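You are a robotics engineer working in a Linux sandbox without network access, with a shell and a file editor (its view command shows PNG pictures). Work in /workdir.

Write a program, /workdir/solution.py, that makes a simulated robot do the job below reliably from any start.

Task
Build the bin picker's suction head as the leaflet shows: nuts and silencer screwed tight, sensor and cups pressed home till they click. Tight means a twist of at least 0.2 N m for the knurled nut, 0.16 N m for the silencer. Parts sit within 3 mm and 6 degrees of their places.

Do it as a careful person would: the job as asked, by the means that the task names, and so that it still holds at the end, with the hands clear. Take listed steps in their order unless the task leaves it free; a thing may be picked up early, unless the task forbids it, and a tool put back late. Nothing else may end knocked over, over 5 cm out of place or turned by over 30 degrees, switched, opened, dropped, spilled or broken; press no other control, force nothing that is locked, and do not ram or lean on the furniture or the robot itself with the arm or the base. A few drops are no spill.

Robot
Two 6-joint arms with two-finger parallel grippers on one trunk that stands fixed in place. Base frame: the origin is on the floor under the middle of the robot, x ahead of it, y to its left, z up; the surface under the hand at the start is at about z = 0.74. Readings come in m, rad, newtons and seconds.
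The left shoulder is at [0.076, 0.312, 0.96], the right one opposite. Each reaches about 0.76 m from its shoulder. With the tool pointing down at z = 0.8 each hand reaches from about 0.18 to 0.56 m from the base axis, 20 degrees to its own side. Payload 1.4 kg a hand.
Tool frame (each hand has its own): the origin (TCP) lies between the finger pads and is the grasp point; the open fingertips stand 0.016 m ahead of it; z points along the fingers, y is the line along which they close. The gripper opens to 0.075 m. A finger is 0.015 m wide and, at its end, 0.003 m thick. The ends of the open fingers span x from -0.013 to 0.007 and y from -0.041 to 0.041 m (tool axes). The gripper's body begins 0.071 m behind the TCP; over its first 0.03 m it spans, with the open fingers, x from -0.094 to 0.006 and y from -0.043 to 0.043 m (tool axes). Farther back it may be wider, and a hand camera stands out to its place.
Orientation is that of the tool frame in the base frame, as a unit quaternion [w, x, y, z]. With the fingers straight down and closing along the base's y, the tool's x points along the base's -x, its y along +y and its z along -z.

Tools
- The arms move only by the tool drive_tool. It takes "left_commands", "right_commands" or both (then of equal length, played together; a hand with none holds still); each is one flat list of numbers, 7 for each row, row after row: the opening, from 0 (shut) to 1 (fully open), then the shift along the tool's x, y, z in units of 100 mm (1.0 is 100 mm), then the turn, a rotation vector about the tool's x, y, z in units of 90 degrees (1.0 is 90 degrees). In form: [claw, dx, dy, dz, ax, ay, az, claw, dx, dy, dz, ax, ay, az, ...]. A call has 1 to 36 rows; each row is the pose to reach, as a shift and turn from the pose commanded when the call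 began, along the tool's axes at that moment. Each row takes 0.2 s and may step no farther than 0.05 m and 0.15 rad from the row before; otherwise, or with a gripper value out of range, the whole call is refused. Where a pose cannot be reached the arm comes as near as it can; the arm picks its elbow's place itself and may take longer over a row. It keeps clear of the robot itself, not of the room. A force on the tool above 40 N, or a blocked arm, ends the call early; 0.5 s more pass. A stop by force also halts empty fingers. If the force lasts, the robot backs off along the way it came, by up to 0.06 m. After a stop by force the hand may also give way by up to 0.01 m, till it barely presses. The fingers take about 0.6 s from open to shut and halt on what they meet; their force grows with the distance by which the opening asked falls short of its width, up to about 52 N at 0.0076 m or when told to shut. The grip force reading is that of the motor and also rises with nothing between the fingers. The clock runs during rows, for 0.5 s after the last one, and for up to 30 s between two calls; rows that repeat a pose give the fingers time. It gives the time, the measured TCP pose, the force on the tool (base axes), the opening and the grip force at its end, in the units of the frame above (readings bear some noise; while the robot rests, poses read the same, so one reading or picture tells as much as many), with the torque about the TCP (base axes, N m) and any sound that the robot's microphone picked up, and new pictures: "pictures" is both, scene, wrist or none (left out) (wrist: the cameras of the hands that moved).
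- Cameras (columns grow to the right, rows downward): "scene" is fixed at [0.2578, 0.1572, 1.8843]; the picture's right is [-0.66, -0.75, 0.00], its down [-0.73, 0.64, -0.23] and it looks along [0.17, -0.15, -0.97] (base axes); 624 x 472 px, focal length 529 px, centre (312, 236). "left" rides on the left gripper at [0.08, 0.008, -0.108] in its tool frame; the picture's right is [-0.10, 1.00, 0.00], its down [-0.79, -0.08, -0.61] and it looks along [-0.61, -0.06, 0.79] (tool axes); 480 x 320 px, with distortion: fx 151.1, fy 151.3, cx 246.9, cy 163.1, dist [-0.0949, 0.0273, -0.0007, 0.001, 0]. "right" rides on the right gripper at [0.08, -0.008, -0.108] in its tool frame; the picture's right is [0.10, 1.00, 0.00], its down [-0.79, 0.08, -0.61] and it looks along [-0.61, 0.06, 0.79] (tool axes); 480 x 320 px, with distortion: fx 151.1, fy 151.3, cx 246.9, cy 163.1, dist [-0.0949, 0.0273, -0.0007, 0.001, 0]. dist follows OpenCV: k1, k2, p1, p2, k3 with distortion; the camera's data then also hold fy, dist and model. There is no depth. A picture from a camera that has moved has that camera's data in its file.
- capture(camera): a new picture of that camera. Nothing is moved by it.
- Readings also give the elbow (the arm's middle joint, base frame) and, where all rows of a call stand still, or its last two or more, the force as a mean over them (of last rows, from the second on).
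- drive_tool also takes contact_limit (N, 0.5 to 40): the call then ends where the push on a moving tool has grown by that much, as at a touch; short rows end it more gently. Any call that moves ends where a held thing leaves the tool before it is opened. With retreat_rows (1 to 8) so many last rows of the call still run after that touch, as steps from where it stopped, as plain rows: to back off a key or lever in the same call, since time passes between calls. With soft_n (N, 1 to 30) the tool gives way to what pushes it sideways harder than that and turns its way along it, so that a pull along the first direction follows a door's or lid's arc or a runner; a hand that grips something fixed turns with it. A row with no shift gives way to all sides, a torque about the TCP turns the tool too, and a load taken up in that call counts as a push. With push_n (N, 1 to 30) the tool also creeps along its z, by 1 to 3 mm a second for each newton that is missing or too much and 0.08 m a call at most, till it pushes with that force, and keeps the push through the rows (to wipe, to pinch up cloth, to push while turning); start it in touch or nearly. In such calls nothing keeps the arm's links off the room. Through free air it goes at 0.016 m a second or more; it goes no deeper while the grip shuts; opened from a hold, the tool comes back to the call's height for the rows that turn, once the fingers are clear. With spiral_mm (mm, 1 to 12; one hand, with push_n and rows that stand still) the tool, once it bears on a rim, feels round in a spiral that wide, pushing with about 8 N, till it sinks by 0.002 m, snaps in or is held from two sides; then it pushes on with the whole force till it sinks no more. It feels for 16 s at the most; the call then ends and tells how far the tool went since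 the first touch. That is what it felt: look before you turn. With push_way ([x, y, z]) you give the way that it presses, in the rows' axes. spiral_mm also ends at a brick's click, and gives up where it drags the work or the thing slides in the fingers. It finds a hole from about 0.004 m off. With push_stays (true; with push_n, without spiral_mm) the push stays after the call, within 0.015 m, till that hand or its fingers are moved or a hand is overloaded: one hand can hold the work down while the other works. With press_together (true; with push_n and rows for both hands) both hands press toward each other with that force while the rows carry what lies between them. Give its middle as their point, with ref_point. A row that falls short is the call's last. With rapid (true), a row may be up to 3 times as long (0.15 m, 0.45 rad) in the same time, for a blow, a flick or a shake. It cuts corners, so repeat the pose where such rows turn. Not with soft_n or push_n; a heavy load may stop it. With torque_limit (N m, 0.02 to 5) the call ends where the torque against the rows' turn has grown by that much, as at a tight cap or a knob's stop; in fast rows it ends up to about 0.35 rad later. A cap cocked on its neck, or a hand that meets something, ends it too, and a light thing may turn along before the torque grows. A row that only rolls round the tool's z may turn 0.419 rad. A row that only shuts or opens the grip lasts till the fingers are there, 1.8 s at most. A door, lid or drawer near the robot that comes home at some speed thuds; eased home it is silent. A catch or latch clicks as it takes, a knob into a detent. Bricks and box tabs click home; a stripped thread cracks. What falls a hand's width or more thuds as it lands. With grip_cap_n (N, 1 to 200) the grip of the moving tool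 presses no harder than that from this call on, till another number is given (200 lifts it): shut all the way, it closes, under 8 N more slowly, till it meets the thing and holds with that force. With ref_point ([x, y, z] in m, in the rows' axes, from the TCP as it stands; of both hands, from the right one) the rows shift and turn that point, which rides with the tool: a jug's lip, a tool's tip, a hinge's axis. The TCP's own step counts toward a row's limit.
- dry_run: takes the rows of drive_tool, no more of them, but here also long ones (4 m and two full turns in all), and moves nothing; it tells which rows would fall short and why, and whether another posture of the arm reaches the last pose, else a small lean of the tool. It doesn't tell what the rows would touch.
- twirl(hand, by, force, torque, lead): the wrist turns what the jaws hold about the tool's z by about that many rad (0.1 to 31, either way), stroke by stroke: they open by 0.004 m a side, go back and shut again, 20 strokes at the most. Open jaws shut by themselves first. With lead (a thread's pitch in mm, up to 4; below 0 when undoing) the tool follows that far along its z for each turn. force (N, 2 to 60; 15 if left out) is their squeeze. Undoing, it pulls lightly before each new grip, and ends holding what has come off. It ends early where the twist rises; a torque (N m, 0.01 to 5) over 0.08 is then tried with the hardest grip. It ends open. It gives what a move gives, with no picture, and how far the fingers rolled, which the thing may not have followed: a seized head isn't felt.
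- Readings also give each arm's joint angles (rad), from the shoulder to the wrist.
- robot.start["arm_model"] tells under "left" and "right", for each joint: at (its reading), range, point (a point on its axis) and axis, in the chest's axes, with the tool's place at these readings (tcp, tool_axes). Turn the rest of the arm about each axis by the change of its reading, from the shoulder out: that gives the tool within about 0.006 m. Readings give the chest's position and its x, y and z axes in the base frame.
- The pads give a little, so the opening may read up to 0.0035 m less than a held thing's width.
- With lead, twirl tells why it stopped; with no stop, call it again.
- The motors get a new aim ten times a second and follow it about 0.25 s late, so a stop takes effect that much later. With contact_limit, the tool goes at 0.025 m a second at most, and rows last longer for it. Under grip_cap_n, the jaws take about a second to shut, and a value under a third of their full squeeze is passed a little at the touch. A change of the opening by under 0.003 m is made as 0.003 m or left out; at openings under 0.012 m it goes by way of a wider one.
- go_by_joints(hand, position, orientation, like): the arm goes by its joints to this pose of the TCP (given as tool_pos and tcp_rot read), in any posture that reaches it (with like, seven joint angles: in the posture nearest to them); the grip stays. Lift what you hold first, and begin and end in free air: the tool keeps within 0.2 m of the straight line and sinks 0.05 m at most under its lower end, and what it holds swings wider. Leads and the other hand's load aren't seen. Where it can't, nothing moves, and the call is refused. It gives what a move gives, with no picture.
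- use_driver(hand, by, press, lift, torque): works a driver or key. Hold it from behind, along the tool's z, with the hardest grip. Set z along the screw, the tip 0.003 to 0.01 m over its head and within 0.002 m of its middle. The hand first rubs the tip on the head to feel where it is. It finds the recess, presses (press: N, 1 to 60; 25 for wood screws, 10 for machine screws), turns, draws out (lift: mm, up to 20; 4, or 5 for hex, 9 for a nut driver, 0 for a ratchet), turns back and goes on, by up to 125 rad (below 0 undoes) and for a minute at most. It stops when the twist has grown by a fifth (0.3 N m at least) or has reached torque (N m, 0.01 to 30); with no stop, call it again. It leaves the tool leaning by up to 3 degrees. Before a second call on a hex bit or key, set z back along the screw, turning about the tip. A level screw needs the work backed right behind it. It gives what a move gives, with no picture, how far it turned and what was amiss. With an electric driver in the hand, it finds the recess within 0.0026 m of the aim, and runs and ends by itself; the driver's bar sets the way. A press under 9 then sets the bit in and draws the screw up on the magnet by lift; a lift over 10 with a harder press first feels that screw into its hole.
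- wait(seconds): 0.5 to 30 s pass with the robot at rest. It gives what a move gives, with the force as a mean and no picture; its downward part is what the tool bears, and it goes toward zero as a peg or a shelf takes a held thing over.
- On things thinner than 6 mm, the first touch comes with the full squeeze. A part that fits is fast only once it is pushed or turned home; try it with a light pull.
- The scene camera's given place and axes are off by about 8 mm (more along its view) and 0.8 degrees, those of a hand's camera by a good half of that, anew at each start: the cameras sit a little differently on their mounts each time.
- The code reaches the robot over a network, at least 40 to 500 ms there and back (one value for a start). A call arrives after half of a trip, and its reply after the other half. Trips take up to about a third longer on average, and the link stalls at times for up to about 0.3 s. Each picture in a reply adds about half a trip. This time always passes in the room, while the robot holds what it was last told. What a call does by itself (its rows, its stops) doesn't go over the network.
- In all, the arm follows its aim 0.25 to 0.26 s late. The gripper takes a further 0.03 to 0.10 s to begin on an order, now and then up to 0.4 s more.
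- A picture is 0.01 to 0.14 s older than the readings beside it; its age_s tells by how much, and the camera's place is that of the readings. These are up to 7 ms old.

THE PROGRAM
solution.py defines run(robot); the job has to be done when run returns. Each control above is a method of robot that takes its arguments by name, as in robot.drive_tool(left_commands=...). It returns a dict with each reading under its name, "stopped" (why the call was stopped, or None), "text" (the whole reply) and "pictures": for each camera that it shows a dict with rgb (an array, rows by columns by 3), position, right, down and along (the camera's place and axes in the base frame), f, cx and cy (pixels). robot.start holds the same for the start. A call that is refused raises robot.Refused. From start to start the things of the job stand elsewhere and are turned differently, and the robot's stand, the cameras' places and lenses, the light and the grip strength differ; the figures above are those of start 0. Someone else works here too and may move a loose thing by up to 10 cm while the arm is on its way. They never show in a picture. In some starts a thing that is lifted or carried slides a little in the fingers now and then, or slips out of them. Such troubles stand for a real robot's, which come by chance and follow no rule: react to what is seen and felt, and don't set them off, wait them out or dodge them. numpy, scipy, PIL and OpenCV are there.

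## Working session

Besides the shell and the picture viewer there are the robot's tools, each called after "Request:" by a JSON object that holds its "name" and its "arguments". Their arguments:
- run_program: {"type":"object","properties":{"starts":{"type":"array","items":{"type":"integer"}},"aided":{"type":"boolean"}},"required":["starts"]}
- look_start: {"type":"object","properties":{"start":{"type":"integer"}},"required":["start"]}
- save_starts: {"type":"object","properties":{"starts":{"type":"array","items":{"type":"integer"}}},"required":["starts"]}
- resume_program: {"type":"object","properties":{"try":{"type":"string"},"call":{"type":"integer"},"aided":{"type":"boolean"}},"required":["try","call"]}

Start 0 reads:
time_s: 0.0
left_tool_pos: [0.2452, 0.4823, 0.9953]
left_tcp_rot: [0.0, -0.003, 1.0, 0.008]
left_wrist_force: [0.3, -0.2, -0.1]
left_moment: [-0.04, 0.03, 0.01]
left_width: 0.075
left_finger_force: 0.1
left_joint angles: [-0.665, 0.072, 0.0, 1.689, 1.37, 1.583, -0.658]
left_elbow: [0.0908, 0.3242, 1.2229]
right_tool_pos: [0.2758, -0.4417, 0.9959]
right_tcp_rot: [0.001, 0.001, 1.0, -0.005]
right_wrist_force: [0.8, -0.5, -0.3]
right_moment: [0.02, -0.01, 0.01]
right_width: 0.075
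right_finger_force: 0.1
right_joint angles: [-0.494, 0.086, 0.0, 1.674, 1.375, 1.58, -0.492]
right_elbow: [0.0969, -0.3201, 1.223]
chest position: [0.0, 0.0, 0.96]
chest axes: [[1.0, 0.0, 0.0], [0.0, 1.0, 0.0], [0.0, 0.0, 1.0]]
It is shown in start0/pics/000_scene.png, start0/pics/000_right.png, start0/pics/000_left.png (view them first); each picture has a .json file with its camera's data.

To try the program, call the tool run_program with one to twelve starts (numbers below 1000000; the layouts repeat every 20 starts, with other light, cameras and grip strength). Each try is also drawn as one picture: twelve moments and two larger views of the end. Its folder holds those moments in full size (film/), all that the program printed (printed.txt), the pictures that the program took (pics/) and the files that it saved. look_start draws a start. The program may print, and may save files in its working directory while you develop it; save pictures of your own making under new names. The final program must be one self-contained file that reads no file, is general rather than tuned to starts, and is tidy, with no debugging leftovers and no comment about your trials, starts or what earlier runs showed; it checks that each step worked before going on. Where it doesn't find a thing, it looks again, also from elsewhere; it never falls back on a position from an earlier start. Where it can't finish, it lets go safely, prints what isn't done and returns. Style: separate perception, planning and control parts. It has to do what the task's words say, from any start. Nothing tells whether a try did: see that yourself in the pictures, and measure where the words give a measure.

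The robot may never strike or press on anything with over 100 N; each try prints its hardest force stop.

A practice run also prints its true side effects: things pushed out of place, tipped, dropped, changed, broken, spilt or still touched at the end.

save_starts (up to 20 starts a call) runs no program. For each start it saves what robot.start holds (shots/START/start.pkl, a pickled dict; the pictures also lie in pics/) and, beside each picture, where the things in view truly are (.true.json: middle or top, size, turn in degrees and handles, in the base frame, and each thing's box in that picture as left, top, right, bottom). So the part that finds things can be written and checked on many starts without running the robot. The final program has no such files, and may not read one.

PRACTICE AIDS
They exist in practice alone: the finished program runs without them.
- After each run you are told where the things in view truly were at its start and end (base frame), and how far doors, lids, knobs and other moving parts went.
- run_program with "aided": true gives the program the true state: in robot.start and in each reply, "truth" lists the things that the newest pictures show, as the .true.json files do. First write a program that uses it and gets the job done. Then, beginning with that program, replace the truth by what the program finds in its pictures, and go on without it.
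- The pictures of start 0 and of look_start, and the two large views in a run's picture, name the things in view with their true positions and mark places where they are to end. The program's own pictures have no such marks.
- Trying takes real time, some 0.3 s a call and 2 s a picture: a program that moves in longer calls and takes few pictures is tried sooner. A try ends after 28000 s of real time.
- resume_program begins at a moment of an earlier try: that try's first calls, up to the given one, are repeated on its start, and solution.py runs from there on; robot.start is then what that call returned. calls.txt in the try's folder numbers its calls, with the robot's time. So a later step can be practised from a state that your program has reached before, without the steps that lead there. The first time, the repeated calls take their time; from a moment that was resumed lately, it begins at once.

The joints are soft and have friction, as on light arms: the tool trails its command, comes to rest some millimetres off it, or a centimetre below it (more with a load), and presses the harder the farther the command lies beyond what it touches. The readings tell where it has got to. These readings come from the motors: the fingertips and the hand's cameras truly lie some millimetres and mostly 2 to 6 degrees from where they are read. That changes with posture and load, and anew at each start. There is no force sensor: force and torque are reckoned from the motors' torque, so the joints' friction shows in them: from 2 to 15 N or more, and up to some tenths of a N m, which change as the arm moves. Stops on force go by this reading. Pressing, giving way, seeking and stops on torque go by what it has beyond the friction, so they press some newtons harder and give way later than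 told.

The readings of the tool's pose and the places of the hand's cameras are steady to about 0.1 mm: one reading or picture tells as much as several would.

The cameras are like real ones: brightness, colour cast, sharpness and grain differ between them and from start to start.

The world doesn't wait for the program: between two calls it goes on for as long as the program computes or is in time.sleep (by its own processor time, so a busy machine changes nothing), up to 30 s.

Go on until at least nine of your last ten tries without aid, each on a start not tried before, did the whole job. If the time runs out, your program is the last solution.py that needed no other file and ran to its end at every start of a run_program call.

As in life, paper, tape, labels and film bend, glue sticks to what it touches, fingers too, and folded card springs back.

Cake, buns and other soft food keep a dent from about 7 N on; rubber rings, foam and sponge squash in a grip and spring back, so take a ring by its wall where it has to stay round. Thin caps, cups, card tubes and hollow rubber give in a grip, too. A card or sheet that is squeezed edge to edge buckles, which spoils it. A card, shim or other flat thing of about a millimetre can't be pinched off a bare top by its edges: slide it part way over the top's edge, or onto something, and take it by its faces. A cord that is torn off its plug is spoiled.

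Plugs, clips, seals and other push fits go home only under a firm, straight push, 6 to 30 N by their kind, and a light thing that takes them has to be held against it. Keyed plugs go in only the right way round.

```bash
cd /workdir; ls -laR . | head -50; cat start0/pics/*.json; nproc; free -g; python3 -V; pip list 2>/dev/null
```

```text
.:
total 16
drwxr-xr-x  4 agent agent 4096 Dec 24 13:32 .
drwxr-xr-x 22 root  root  4096 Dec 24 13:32 ..
drwxr-xr-x  2 agent agent 4096 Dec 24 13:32 pics
drwxr-xr-x  3 agent agent 4096 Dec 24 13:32 start0

./pics:
total 8
drwxr-xr-x 2 agent agent 4096 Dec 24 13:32 .
drwxr-xr-x 4 agent agent 4096 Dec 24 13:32 ..

./start0:
total 12
drwxr-xr-x 3 agent agent 4096 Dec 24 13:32 .
drwxr-xr-x 4 agent agent 4096 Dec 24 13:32 ..
drwxr-xr-x 2 agent agent 4096 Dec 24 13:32 pics

./start0/pics:
total 880
drwxr-xr-x 2 agent agent   4096 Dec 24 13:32 .
drwxr-xr-x 3 agent agent   4096 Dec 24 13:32 ..
-rw-r--r-- 1 agent agent    275 Jan  1  1970 000_left.json
-rw-r--r-- 1 agent agent 200927 Jan  1  1970 000_left.png
-rw-r--r-- 1 agent agent    272 Jan  1  1970 000_right.json
-rw-r--r-- 1 agent agent 228351 Jan  1  1970 000_right.png
-rw-r--r-- 1 agent agent    196 Jan  1  1970 000_scene.json
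-rw-r--r-- 1 agent agent 445773 Jan  1  1970 000_scene.png
{"position": [0.1653, 0.4872, 1.1033], "right": [0.09, 0.9958, 0.0159], "down": [0.7886, -0.0811, 0.6094], "along": [0.6082, -0.0424, -0.7927], "f": 151.1, "cx": 246.9, "cy": 163.1, "fy": 151.3, "dist": [-0.0949, 0.0273, -0.0007, 0.001, 0], "model": "radial", "age_s": 0.104}{"position": [0.1959, -0.4486, 1.103], "right": [-0.0949, 0.9954, -0.0106], "down": [0.7867, 0.0814, 0.612], "along": [0.61, 0.0497, -0.7908], "f": 151.1, "cx": 246.9, "cy": 163.1, "fy": 151.3, "dist": [-0.0949, 0.0273, -0.0007, 0.001, 0], "model": "radial", "age_s": 0.1}{"position": [0.2578, 0.1572, 1.8843], "right": [-0.6609, -0.7505, 0.0], "down": [-0.7309, 0.6437, -0.227], "along": [0.1703, -0.15, -0.9739], "f": 529.2, "cx": 312.0, "cy": 236.0, "age_s": 0.103}2
               total        used        free      shared  buff/cache   available
Mem:               3           0           3           0           0           3
Swap:              0           0           0
Python 3.13.15
```

View /workdir/start0/pics/000_scene.png

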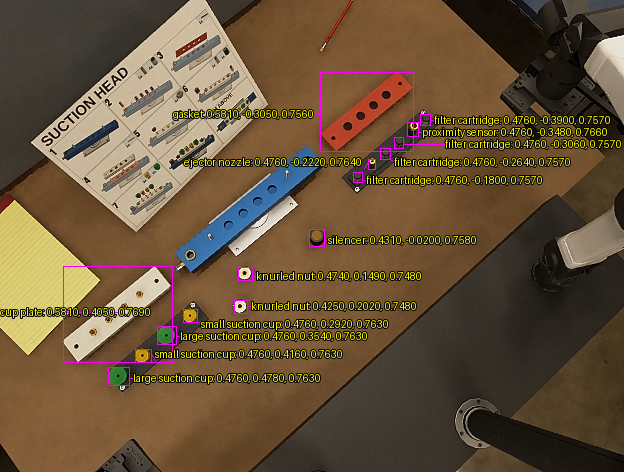

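View /workdir/start0/pics/000_right.png

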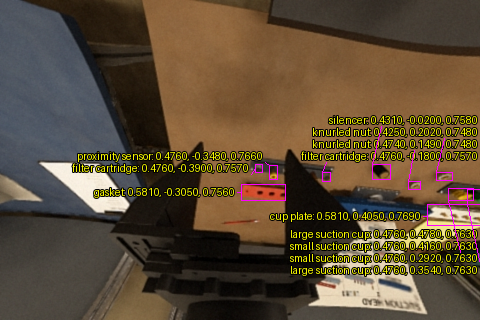

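View /workdir/start0/pics/000_left.png

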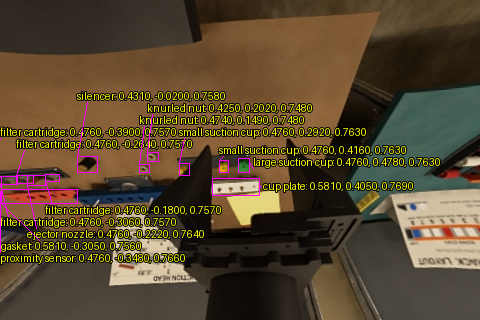

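Request:
{"name": "save_starts", "arguments": {"starts": [0,1,2,3,4,5,6,7,8,9,10,11,12,13,14,15,16,17,18,19]}}

```text
shots/0: start.pkl, pics/000_scene.true.json, pics/000_right.true.json, pics/000_left.true.json
shots/1: start.pkl, pics/000_scene.true.json, pics/000_right.true.json, pics/000_left.true.json
shots/2: start.pkl, pics/000_scene.true.json, pics/000_right.true.json, pics/000_left.true.json
shots/3: start.pkl, pics/000_scene.true.json, pics/000_right.true.json, pics/000_left.true.json
shots/4: start.pkl, pics/000_scene.true.json, pics/000_right.true.json, pics/000_left.true.json
shots/5: start.pkl, pics/000_scene.true.json, pics/000_right.true.json, pics/000_left.true.json
shots/6: start.pkl, pics/000_scene.true.json, pics/000_right.true.json, pics/000_left.true.json
shots/7: start.pkl, pics/000_scene.true.json, pics/000_right.true.json, pics/000_left.true.json
shots/8: start.pkl, pics/000_scene.true.json, pics/000_right.true.json, pics/000_left.true.json
shots/9: start.pkl, pics/000_scene.true.json, pics/000_right.true.json, pics/000_left.true.json
shots/10: start.pkl, pics/000_scene.true.json, pics/000_right.true.json, pics/000_left.true.json
shots/11: start.pkl, pics/000_scene.true.json, pics/000_right.true.json, pics/000_left.true.json
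shots/12: start.pkl, pics/000_scene.true.json, pics/000_right.true.json, pics/000_left.true.json
shots/13: start.pkl, pics/000_scene.true.json, pics/000_right.true.json, pics/000_left.true.json
shots/14: start.pkl, pics/000_scene.true.json, pics/000_right.true.json, pics/000_left.true.json
shots/15: start.pkl, pics/000_scene.true.json, pics/000_right.true.json, pics/000_left.true.json
shots/16: start.pkl, pics/000_scene.true.json, pics/000_right.true.json, pics/000_left.true.json
shots/17: start.pkl, pics/000_scene.true.json, pics/000_right.true.json, pics/000_left.true.json
shots/18: start.pkl, pics/000_scene.true.json, pics/000_right.true.json, pics/000_left.true.json
shots/19: start.pkl, pics/000_scene.true.json, pics/000_right.true.json, pics/000_left.true.json
```

Request:
{"name": "look_start", "arguments": {"start": 1}}

```text
time_s: 0.0
left_tool_pos: [0.3044, 0.1368, 0.998]
left_tcp_rot: [0.003, 0.002, 1.0, -0.006]
left_wrist_force: [-0.2, -0.4, 0.1]
left_moment: [-0.01, -0.03, 0.0]
left_width: 0.0751
left_finger_force: 0.0
left_joint angles: [0.511, 0.22, 0.0, 1.51, 1.403, 1.564, 0.508]
left_elbow: [0.1281, 0.2622, 1.2179]
right_tool_pos: [0.2775, -0.4469, 0.9942]
right_tcp_rot: [0.002, 0.002, 1.0, -0.007]
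right_wrist_force: [0.9, 0.7, 0.2]
right_moment: [0.0, -0.01, -0.03]
right_width: 0.0751
right_finger_force: 0.0
right_joint angles: [-0.506, 0.098, 0.0, 1.667, 1.368, 1.581, -0.503]
right_elbow: [0.0999, -0.322, 1.2232]
chest position: [-0.0, -0.0002, 0.9601]
chest axes: [[1.0, -0.0004, 0.0], [0.0004, 1.0, 0.0], [0.0, 0.0, 1.0]]
pictures: runs/002_start1/pics/000_scene.png, runs/002_start1/pics/000_right.png, runs/002_start1/pics/000_left.png
```

```bash
cd /workdir; ls shots/0 shots/0/pics; cat shots/0/pics/000_scene.true.json; echo; python3 -c "
import pickle
d=pickle.load(open('shots/0/start.pkl','rb'))
for k,v in d.items():
    if k=='pictures':
        for c,p in v.items(): print(c,{a:(b if a!='rgb' else b.shape) for a,b in p.items()})
    else: print(k,':',v)
"; python3 -c "
import numpy,scipy,cv2,PIL
print(numpy.__version__,scipy.__version__,cv2.__version__,PIL.__version__)
import importlib
for m in ['matplotlib','sklearn','torch','skimage','numba','mujoco']:
    try:
        importlib.import_module(m);print(m,'ok')
    except Exception as e: print(m,'no')
"; which gcc g++ cc
```

```text
shots/0:
pics
start.pkl

shots/0/pics:
000_left.json
000_left.png
000_left.true.json
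000_right.json
000_right.png
000_right.true.json
000_scene.json
000_scene.png
000_scene.true.json
{"time_s": 0.0, "things": [{"name": "filter cartridge", "centre": [0.476, -0.18, 0.757], "size": [0.018, 0.018, 0.026], "yaw": -90.0, "tilt": 0, "foot_top_z": [0.744, 0.77], "box": [353, 172, 362, 182]}, {"name": "filter cartridge", "centre": [0.476, -0.264, 0.757], "size": [0.018, 0.018, 0.026], "yaw": -90.0, "tilt": 0, "foot_top_z": [0.744, 0.77], "box": [380, 148, 390, 159]}, {"name": "filter cartridge", "centre": [0.476, -0.306, 0.757], "size": [0.018, 0.018, 0.026], "yaw": -90.0, "tilt": 0, "foot_top_z": [0.744, 0.77], "box": [394, 137, 403, 148]}, {"name": "filter cartridge", "centre": [0.476, -0.39, 0.757], "size": [0.018, 0.018, 0.026], "yaw": -90.0, "tilt": 0, "foot_top_z": [0.744, 0.77], "box": [420, 114, 430, 125]}, {"name": "ejector nozzle", "centre": [0.476, -0.222, 0.764], "size": [0.013, 0.013, 0.04], "yaw": -90.0, "tilt": 0, "foot_top_z": [0.744, 0.784], "box": [368, 159, 375, 169]}, {"name": "gasket", "centre": [0.581, -0.305, 0.756], "size": [0.24, 0.056, 0.004], "yaw": -90.0, "tilt": 0, "foot_top_z": [0.754, 0.758], "box": [320, 72, 413, 151]}, {"name": "cup plate", "centre": [0.581, 0.405, 0.769], "size": [0.24, 0.056, 0.03], "yaw": -90.0, "tilt": 0, "foot_top_z": [0.754, 0.784], "box": [63, 266, 172, 362]}, {"name": "knurled nut", "centre": [0.474, 0.149, 0.748], "size": [0.028, 0.028, 0.016], "yaw": -90.0, "tilt": 0, "foot_top_z": [0.74, 0.756], "box": [238, 267, 252, 280]}, {"name": "knurled nut", "centre": [0.425, 0.202, 0.748], "size": [0.028, 0.028, 0.016], "yaw": -63.0, "tilt": 0, "foot_top_z": [0.74, 0.756], "box": [234, 300, 247, 313]}, {"name": "silencer", "centre": [0.431, -0.02, 0.758], "size": [0.032, 0.032, 0.036], "yaw": -59.0, "tilt": 0, "foot_top_z":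 [0.74, 0.776], "box": [309, 229, 324, 246]}, {"name": "proximity sensor", "centre": [0.476, -0.348, 0.766], "size": [0.018, 0.018, 0.044], "yaw": -90.0, "tilt": 0, "foot_top_z": [0.744, 0.788], "box": [407, 122, 418, 136]}, {"name": "large suction cup", "centre": [0.476, 0.478, 0.763], "size": [0.036, 0.036, 0.034], "yaw": -90.0, "tilt": 0, "foot_top_z": [0.746, 0.78], "box": [108, 367, 129, 385]}, {"name": "small suction cup", "centre": [0.476, 0.416, 0.763], "size": [0.027, 0.027, 0.034], "yaw": -90.0, "tilt": 0, "foot_top_z": [0.746, 0.78], "box": [135, 349, 151, 362]}, {"name": "small suction cup", "centre": [0.476, 0.292, 0.763], "size": [0.027, 0.027, 0.034], "yaw": -90.0, "tilt": 0, "foot_top_z": [0.746, 0.78], "box": [183, 309, 197, 322]}, {"name": "large suction cup", "centre": [0.476, 0.354, 0.763], "size": [0.036, 0.036, 0.034], "yaw": -90.0, "tilt": 0, "foot_top_z": [0.746, 0.78], "box": [157, 326, 176, 344]}]}
stopped : None
text : time_s: 0.0
left_tool_pos: [0.2452, 0.4823, 0.9953]
left_tcp_rot: [0.0, -0.003, 1.0, 0.008]
left_wrist_force: [0.3, -0.2, -0.1]
left_moment: [-0.04, 0.03, 0.01]
left_width: 0.075
left_finger_force: 0.1
left_joint angles: [-0.665, 0.072, 0.0, 1.689, 1.37, 1.583, -0.658]
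left_elbow: [0.0908, 0.3242, 1.2229]
right_tool_pos: [0.2758, -0.4417, 0.9959]
right_tcp_rot: [0.001, 0.001, 1.0, -0.005]
right_wrist_force: [0.8, -0.5, -0.3]
right_moment: [0.02, -0.01, 0.01]
right_width: 0.075
right_finger_force: 0.1
right_joint angles: [-0.494, 0.086, 0.0, 1.674, 1.375, 1.58, -0.492]
right_elbow: [0.0969, -0.3201, 1.223]
chest position: [0.0, 0.0, 0.96]
chest axes: [[1.0, 0.0, 0.0], [0.0, 1.0, 0.0], [0.0, 0.0, 1.0]]
time_s : 0.0
left_tool_pos : [0.2452, 0.4823, 0.9953]
left_tcp_rot : [0.0, -0.003, 1.0, 0.008]
left_wrist_force : [0.3, -0.2, -0.1]
left_moment : [-0.04, 0.03, 0.01]
left_width : 0.075
left_finger_force : 0.1
left_joint angles : [-0.665, 0.072, 0.0, 1.689, 1.37, 1.583, -0.658]
left_elbow : [0.0908, 0.3242, 1.2229]
right_tool_pos : [0.2758, -0.4417, 0.9959]
right_tcp_rot : [0.001, 0.001, 1.0, -0.005]
right_wrist_force : [0.8, -0.5, -0.3]
right_moment : [0.02, -0.01, 0.01]
right_width : 0.075
right_finger_force : 0.1
right_joint angles : [-0.494, 0.086, 0.0, 1.674, 1.375, 1.58, -0.492]
right_elbow : [0.0969, -0.3201, 1.223]
chest position : [0.0, 0.0, 0.96]
chest axes : [[1.0, 0.0, 0.0], [0.0, 1.0, 0.0], [0.0, 0.0, 1.0]]
scene {'position': array([0.2578, 0.1572, 1.8843]), 'right': array([-0.6609, -0.7505,  0.    ]), 'down': array([-0.7309,  0.6437, -0.227 ]), 'along': array([ 0.1703, -0.15  , -0.9739]), 'f': 529.2, 'cx': 312.0, 'cy': 236.0, 'age_s': 0.103, 'rgb': (472, 624, 3)}
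right {'position': array([ 0.1959, -0.4486,  1.103 ]), 'right': array([-0.0949,  0.9954, -0.0106]), 'down': array([0.7867, 0.0814, 0.612 ]), 'along': array([ 0.61  ,  0.0497, -0.7908]), 'f': 151.1, 'cx': 246.9, 'cy': 163.1, 'fy': 151.3, 'dist': array([-0.0949,  0.0273, -0.0007,  0.001 ,  0.    ]), 'model': 'radial', 'age_s': 0.1, 'rgb': (320, 480, 3)}
left {'position': array([0.1653, 0.4872, 1.1033]), 'right': array([0.09  , 0.9958, 0.0159]), 'down': array([ 0.7886, -0.0811,  0.6094]), 'along': array([ 0.6082, -0.0424, -0.7927]), 'f': 151.1, 'cx': 246.9, 'cy': 163.1, 'fy': 151.3, 'dist': array([-0.0949,  0.0273, -0.0007,  0.001 ,  0.    ]), 'model': 'radial', 'age_s': 0.104, 'rgb': (320, 480, 3)}
arm_model : {'left': {'at': [-0.66567, 0.07208, 0.0, 1.69, 1.37078, 1.58336, -0.65816], 'range': [[-2.58309, 3.01942], [-1.53589, 2.05949], [0.0, 0.0], [0.03491, 3.05433], [-1.53589, 1.53589], [0.03491, 3.10669], [-2.05949, 2.05949]], 'point': [[0.06, 0.3, -0.0409], [0.0757, 0.3123, 0.0], [0.0757, 0.3123, 0.0], [0.0907, 0.3241, 0.2633], [0.2888, 0.4797, 0.2757], [0.3204, 0.5045, 0.202], [0.2893, 0.4806, 0.1664]], 'axis': [[0.0, 0.0, -1.0], [-0.6176, 0.7865, 0.0], [0.0, 0.0, 0.0], [-0.6176, 0.7865, 0.0], [-0.6176, 0.7865, 0.0], [0.7865, 0.6176, 0.0088], [0.0009, -0.0153, 0.9999]], 'slides': [False, False, False, False, False, False, False], 'tcp': [0.2452, 0.4823, 0.0354], 'tool_axes': [[-1.0, -0.0075, 0.0008], [-0.0075, 0.9999, 0.0153], [-0.0009, 0.0153, -0.9999]]}, 'right': {'at': [-0.4948, 0.08552, 0.0, 1.67342, 1.37602, 1.5797, -0.49218], 'range': [[-2.58309, 3.01942], [-1.53589, 2.05949], [0.0, 0.0], [0.03491, 3.05433], [-1.53589, 1.53589], [0.03491, 3.10669], [-2.05949, 2.05949]], 'point': [[0.06, -0.3, -0.0409], [0.0776, -0.3095, 0.0], [0.0776, -0.3095, 0.0], [0.0974, -0.3202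, 0.263], [0.3191, -0.4398, 0.2762], [0.3543, -0.4588, 0.2024], [0.3196, -0.4404, 0.1669]], 'axis': [[0.0, 0.0, 1.0], [0.4748, 0.8801, 0.0], [0.0, 0.0, 0.0], [0.4748, 0.8801, 0.0], [0.4748, 0.8801, 0.0], [-0.8801, 0.4748, -0.0066], [0.0016, -0.011, -0.9999]], 'slides': [False, False, False, False, False, False, False], 'tcp': [0.2758, -0.4417, 0.0358], 'tool_axes': [[-1.0, 0.0026, -0.0017], [0.0026, 0.9999, -0.011], [0.0016, -0.011, -0.9999]]}}
2.3.5 1.16.1 4.12.0 12.3.0
matplotlib no
sklearn no
torch no
skimage no
numba no
mujoco okwhich: no gcc in (/usr/local/sbin:/usr/local/bin:/usr/sbin:/usr/bin:/sbin:/bin)
which: no g++ in (/usr/local/sbin:/usr/local/bin:/usr/sbin:/usr/bin:/sbin:/bin)
which: no cc in (/usr/local/sbin:/usr/local/bin:/usr/sbin:/usr/bin:/sbin:/bin)
```

View /workdir/runs/002_start1/pics/000_scene.png

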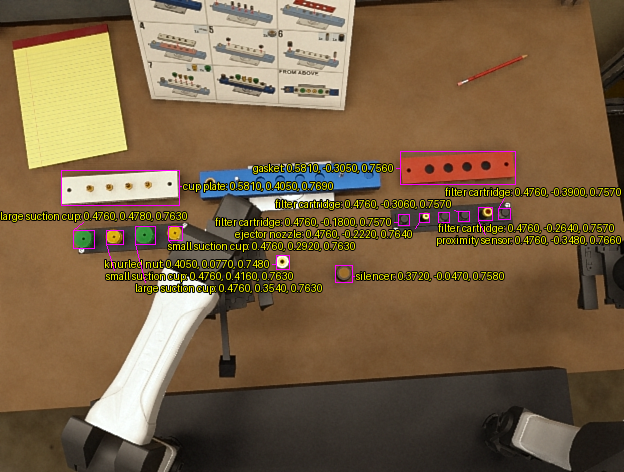

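```bash
cd /workdir; mkdir -p v; cat > mont.py <<'E'
import pickle,numpy as np,cv2
S=[pickle.load(open(f'shots/{i}/start.pkl','rb')) for i in range(20)]
for k in range(0,20,6):
    ims=[S[i]['pictures']['scene']['rgb'].copy() for i in range(k,min(k+6,20))]
    ims=[cv2.putText(cv2.resize(im,(624,472)),str(k+j),(5,25),0,0.9,(0,255,255),2) for j,im in enumerate(ims)]
    while len(ims)<6: ims.append(ims[0]*0)
    m=np.vstack([np.hstack(ims[:3]),np.hstack(ims[3:])])
    cv2.imwrite(f'v/m{k}.png',m[:,:,::-1])
for i,s in enumerate(S):
    p=s['pictures']['scene']; print(i,p['position'],p['along'],p['f'],p['rgb'].shape,s['left_tool_pos'],s['right_tool_pos'],s['chest position'])
im=S[0]['pictures']['scene']['rgb']
cv2.imwrite('v/leaf0.png',cv2.resize(im[0:240,20:280],None,fx=5,fy=5,interpolation=cv2.INTER_CUBIC)[:,:,::-1])
E
python3 mont.py
```

```text
0 [0.2578 0.1572 1.8843] [ 0.1703 -0.15   -0.9739] 529.2 (472, 624, 3) [0.2452, 0.4823, 0.9953] [0.2758, -0.4417, 0.9959] [0.0, 0.0, 0.96]
1 [0.2653 0.0293 1.9035] [ 0.1632 -0.0118 -0.9865] 555.1 (472, 624, 3) [0.3044, 0.1368, 0.998] [0.2775, -0.4469, 0.9942] [-0.0, -0.0002, 0.9601]
2 [-0.0105  0.0672  2.1906] [ 0.3561 -0.0588 -0.9326] 648.4 (472, 624, 3) [0.2897, 0.1661, 0.9972] [0.2741, -0.4453, 0.9941] [0.0002, 0.0, 0.96]
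3 [0.382  0.796  1.5406] [ 0.092  -0.6938 -0.7143] 450.9 (472, 624, 3) [0.2489, 0.4726, 1.0167] [0.2721, -0.4513, 0.9948] [0.0002, 0.0, 0.96]
4 [0.2734 0.123  1.8815] [ 0.1392 -0.1049 -0.9847] 516.2 (472, 624, 3) [0.2478, 0.4786, 0.9987] [0.2741, -0.4448, 0.9958] [-0.0001, -0.0001, 0.9601]
5 [ 0.1688 -0.3364  2.1752] [ 0.2047  0.2915 -0.9344] 648.4 (472, 624, 3) [0.2534, 0.4746, 0.9954] [0.2715, -0.4538, 0.9964] [-0.0001, -0.0, 0.9601]
6 [0.1458 0.3137 1.8472] [ 0.2844 -0.2593 -0.9229] 549.2 (472, 624, 3) [0.3227, 0.2271, 0.9964] [0.277, -0.4391, 0.9944] [-0.0, 0.0001, 0.96]
7 [ 0.2565 -0.0712  1.8776] [ 0.1625  0.0541 -0.9852] 557.1 (472, 624, 3) [0.2968, 0.1524, 0.9974] [0.3089, -0.1204, 0.9964] [0.0001, 0.0, 0.9601]
8 [0.0526 0.0715 2.2146] [ 0.2948 -0.0578 -0.9538] 648.4 (472, 624, 3) [0.2891, 0.167, 1.0201] [0.2763, -0.4421, 0.9964] [0.0002, -0.0002, 0.9601]
9 [ 0.2135 -0.1315  1.8807] [ 0.2039  0.1117 -0.9726] 490.2 (472, 624, 3) [0.2455, 0.4826, 0.9964] [0.2757, -0.441, 0.997] [0.0001, 0.0001, 0.9601]
10 [-0.0727  0.7714  1.3094] [ 0.6426 -0.6195 -0.4509] 642.2 (472, 624, 3) [0.2852, 0.1728, 0.9974] [0.2752, -0.4428, 1.0232] [0.0002, -0.0, 0.9599]
11 [ 0.2511 -0.0274  1.8819] [ 0.2141  0.0297 -0.9764] 554.2 (472, 624, 3) [0.2809, 0.1789, 0.9973] [0.2765, -0.4405, 0.9947] [0.0, 0.0005, 0.9601]
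12 [ 0.0585 -0.1421  2.1959] [ 0.2732  0.1515 -0.95  ] 648.4 (472, 624, 3) [0.245, 0.4822, 0.9959] [0.2749, -0.4416, 0.9933] [-0.0, -0.0, 0.9599]
13 [0.1417 0.1722 1.8426] [ 0.3073 -0.1757 -0.9353] 502.0 (472, 624, 3) [0.246, 0.4801, 1.0177] [0.2777, -0.4455, 0.9952] [-0.0, -0.0001, 0.96]
14 [0.0977 0.9081 1.2321] [ 0.4198 -0.8181 -0.3931] 604.2 (472, 624, 3) [0.2945, 0.1563, 0.9969] [0.2708, -0.4486, 0.9955] [0.0001, -0.0, 0.9601]
15 [-0.0293 -0.7644  1.1565] [ 0.6019  0.7279 -0.3284] 648.4 (472, 624, 3) [0.3269, 0.2235, 0.9973] [0.3135, -0.1164, 0.9971] [0.0001, 0.0001, 0.96]
16 [0.1936 0.1908 1.8471] [ 0.2528 -0.1167 -0.9605] 540.0 (472, 624, 3) [0.2658, 0.454, 0.994] [0.2568, -0.471, 1.0231] [-0.0, 0.0001, 0.9601]
17 [0.0332 0.0056 2.1852] [ 0.3348 -0.016  -0.9421] 648.4 (472, 624, 3) [0.3078, 0.1268, 0.9971] [0.2708, -0.4496, 0.9944] [0.0001, -0.0001, 0.9598]
18 [0.0724 0.939  1.0891] [ 0.4576 -0.8597 -0.2269] 606.6 (472, 624, 3) [0.2494, 0.4785, 0.9948] [0.2727, -0.4464, 0.9945] [-0.0002, 0.0001, 0.9602]
19 [ 0.1384 -0.1851  1.8566] [ 0.2793  0.1625 -0.9463] 496.1 (472, 624, 3) [0.248, 0.4747, 1.0288] [0.2721, -0.4471, 0.9951] [0.0, -0.0001, 0.96]
```

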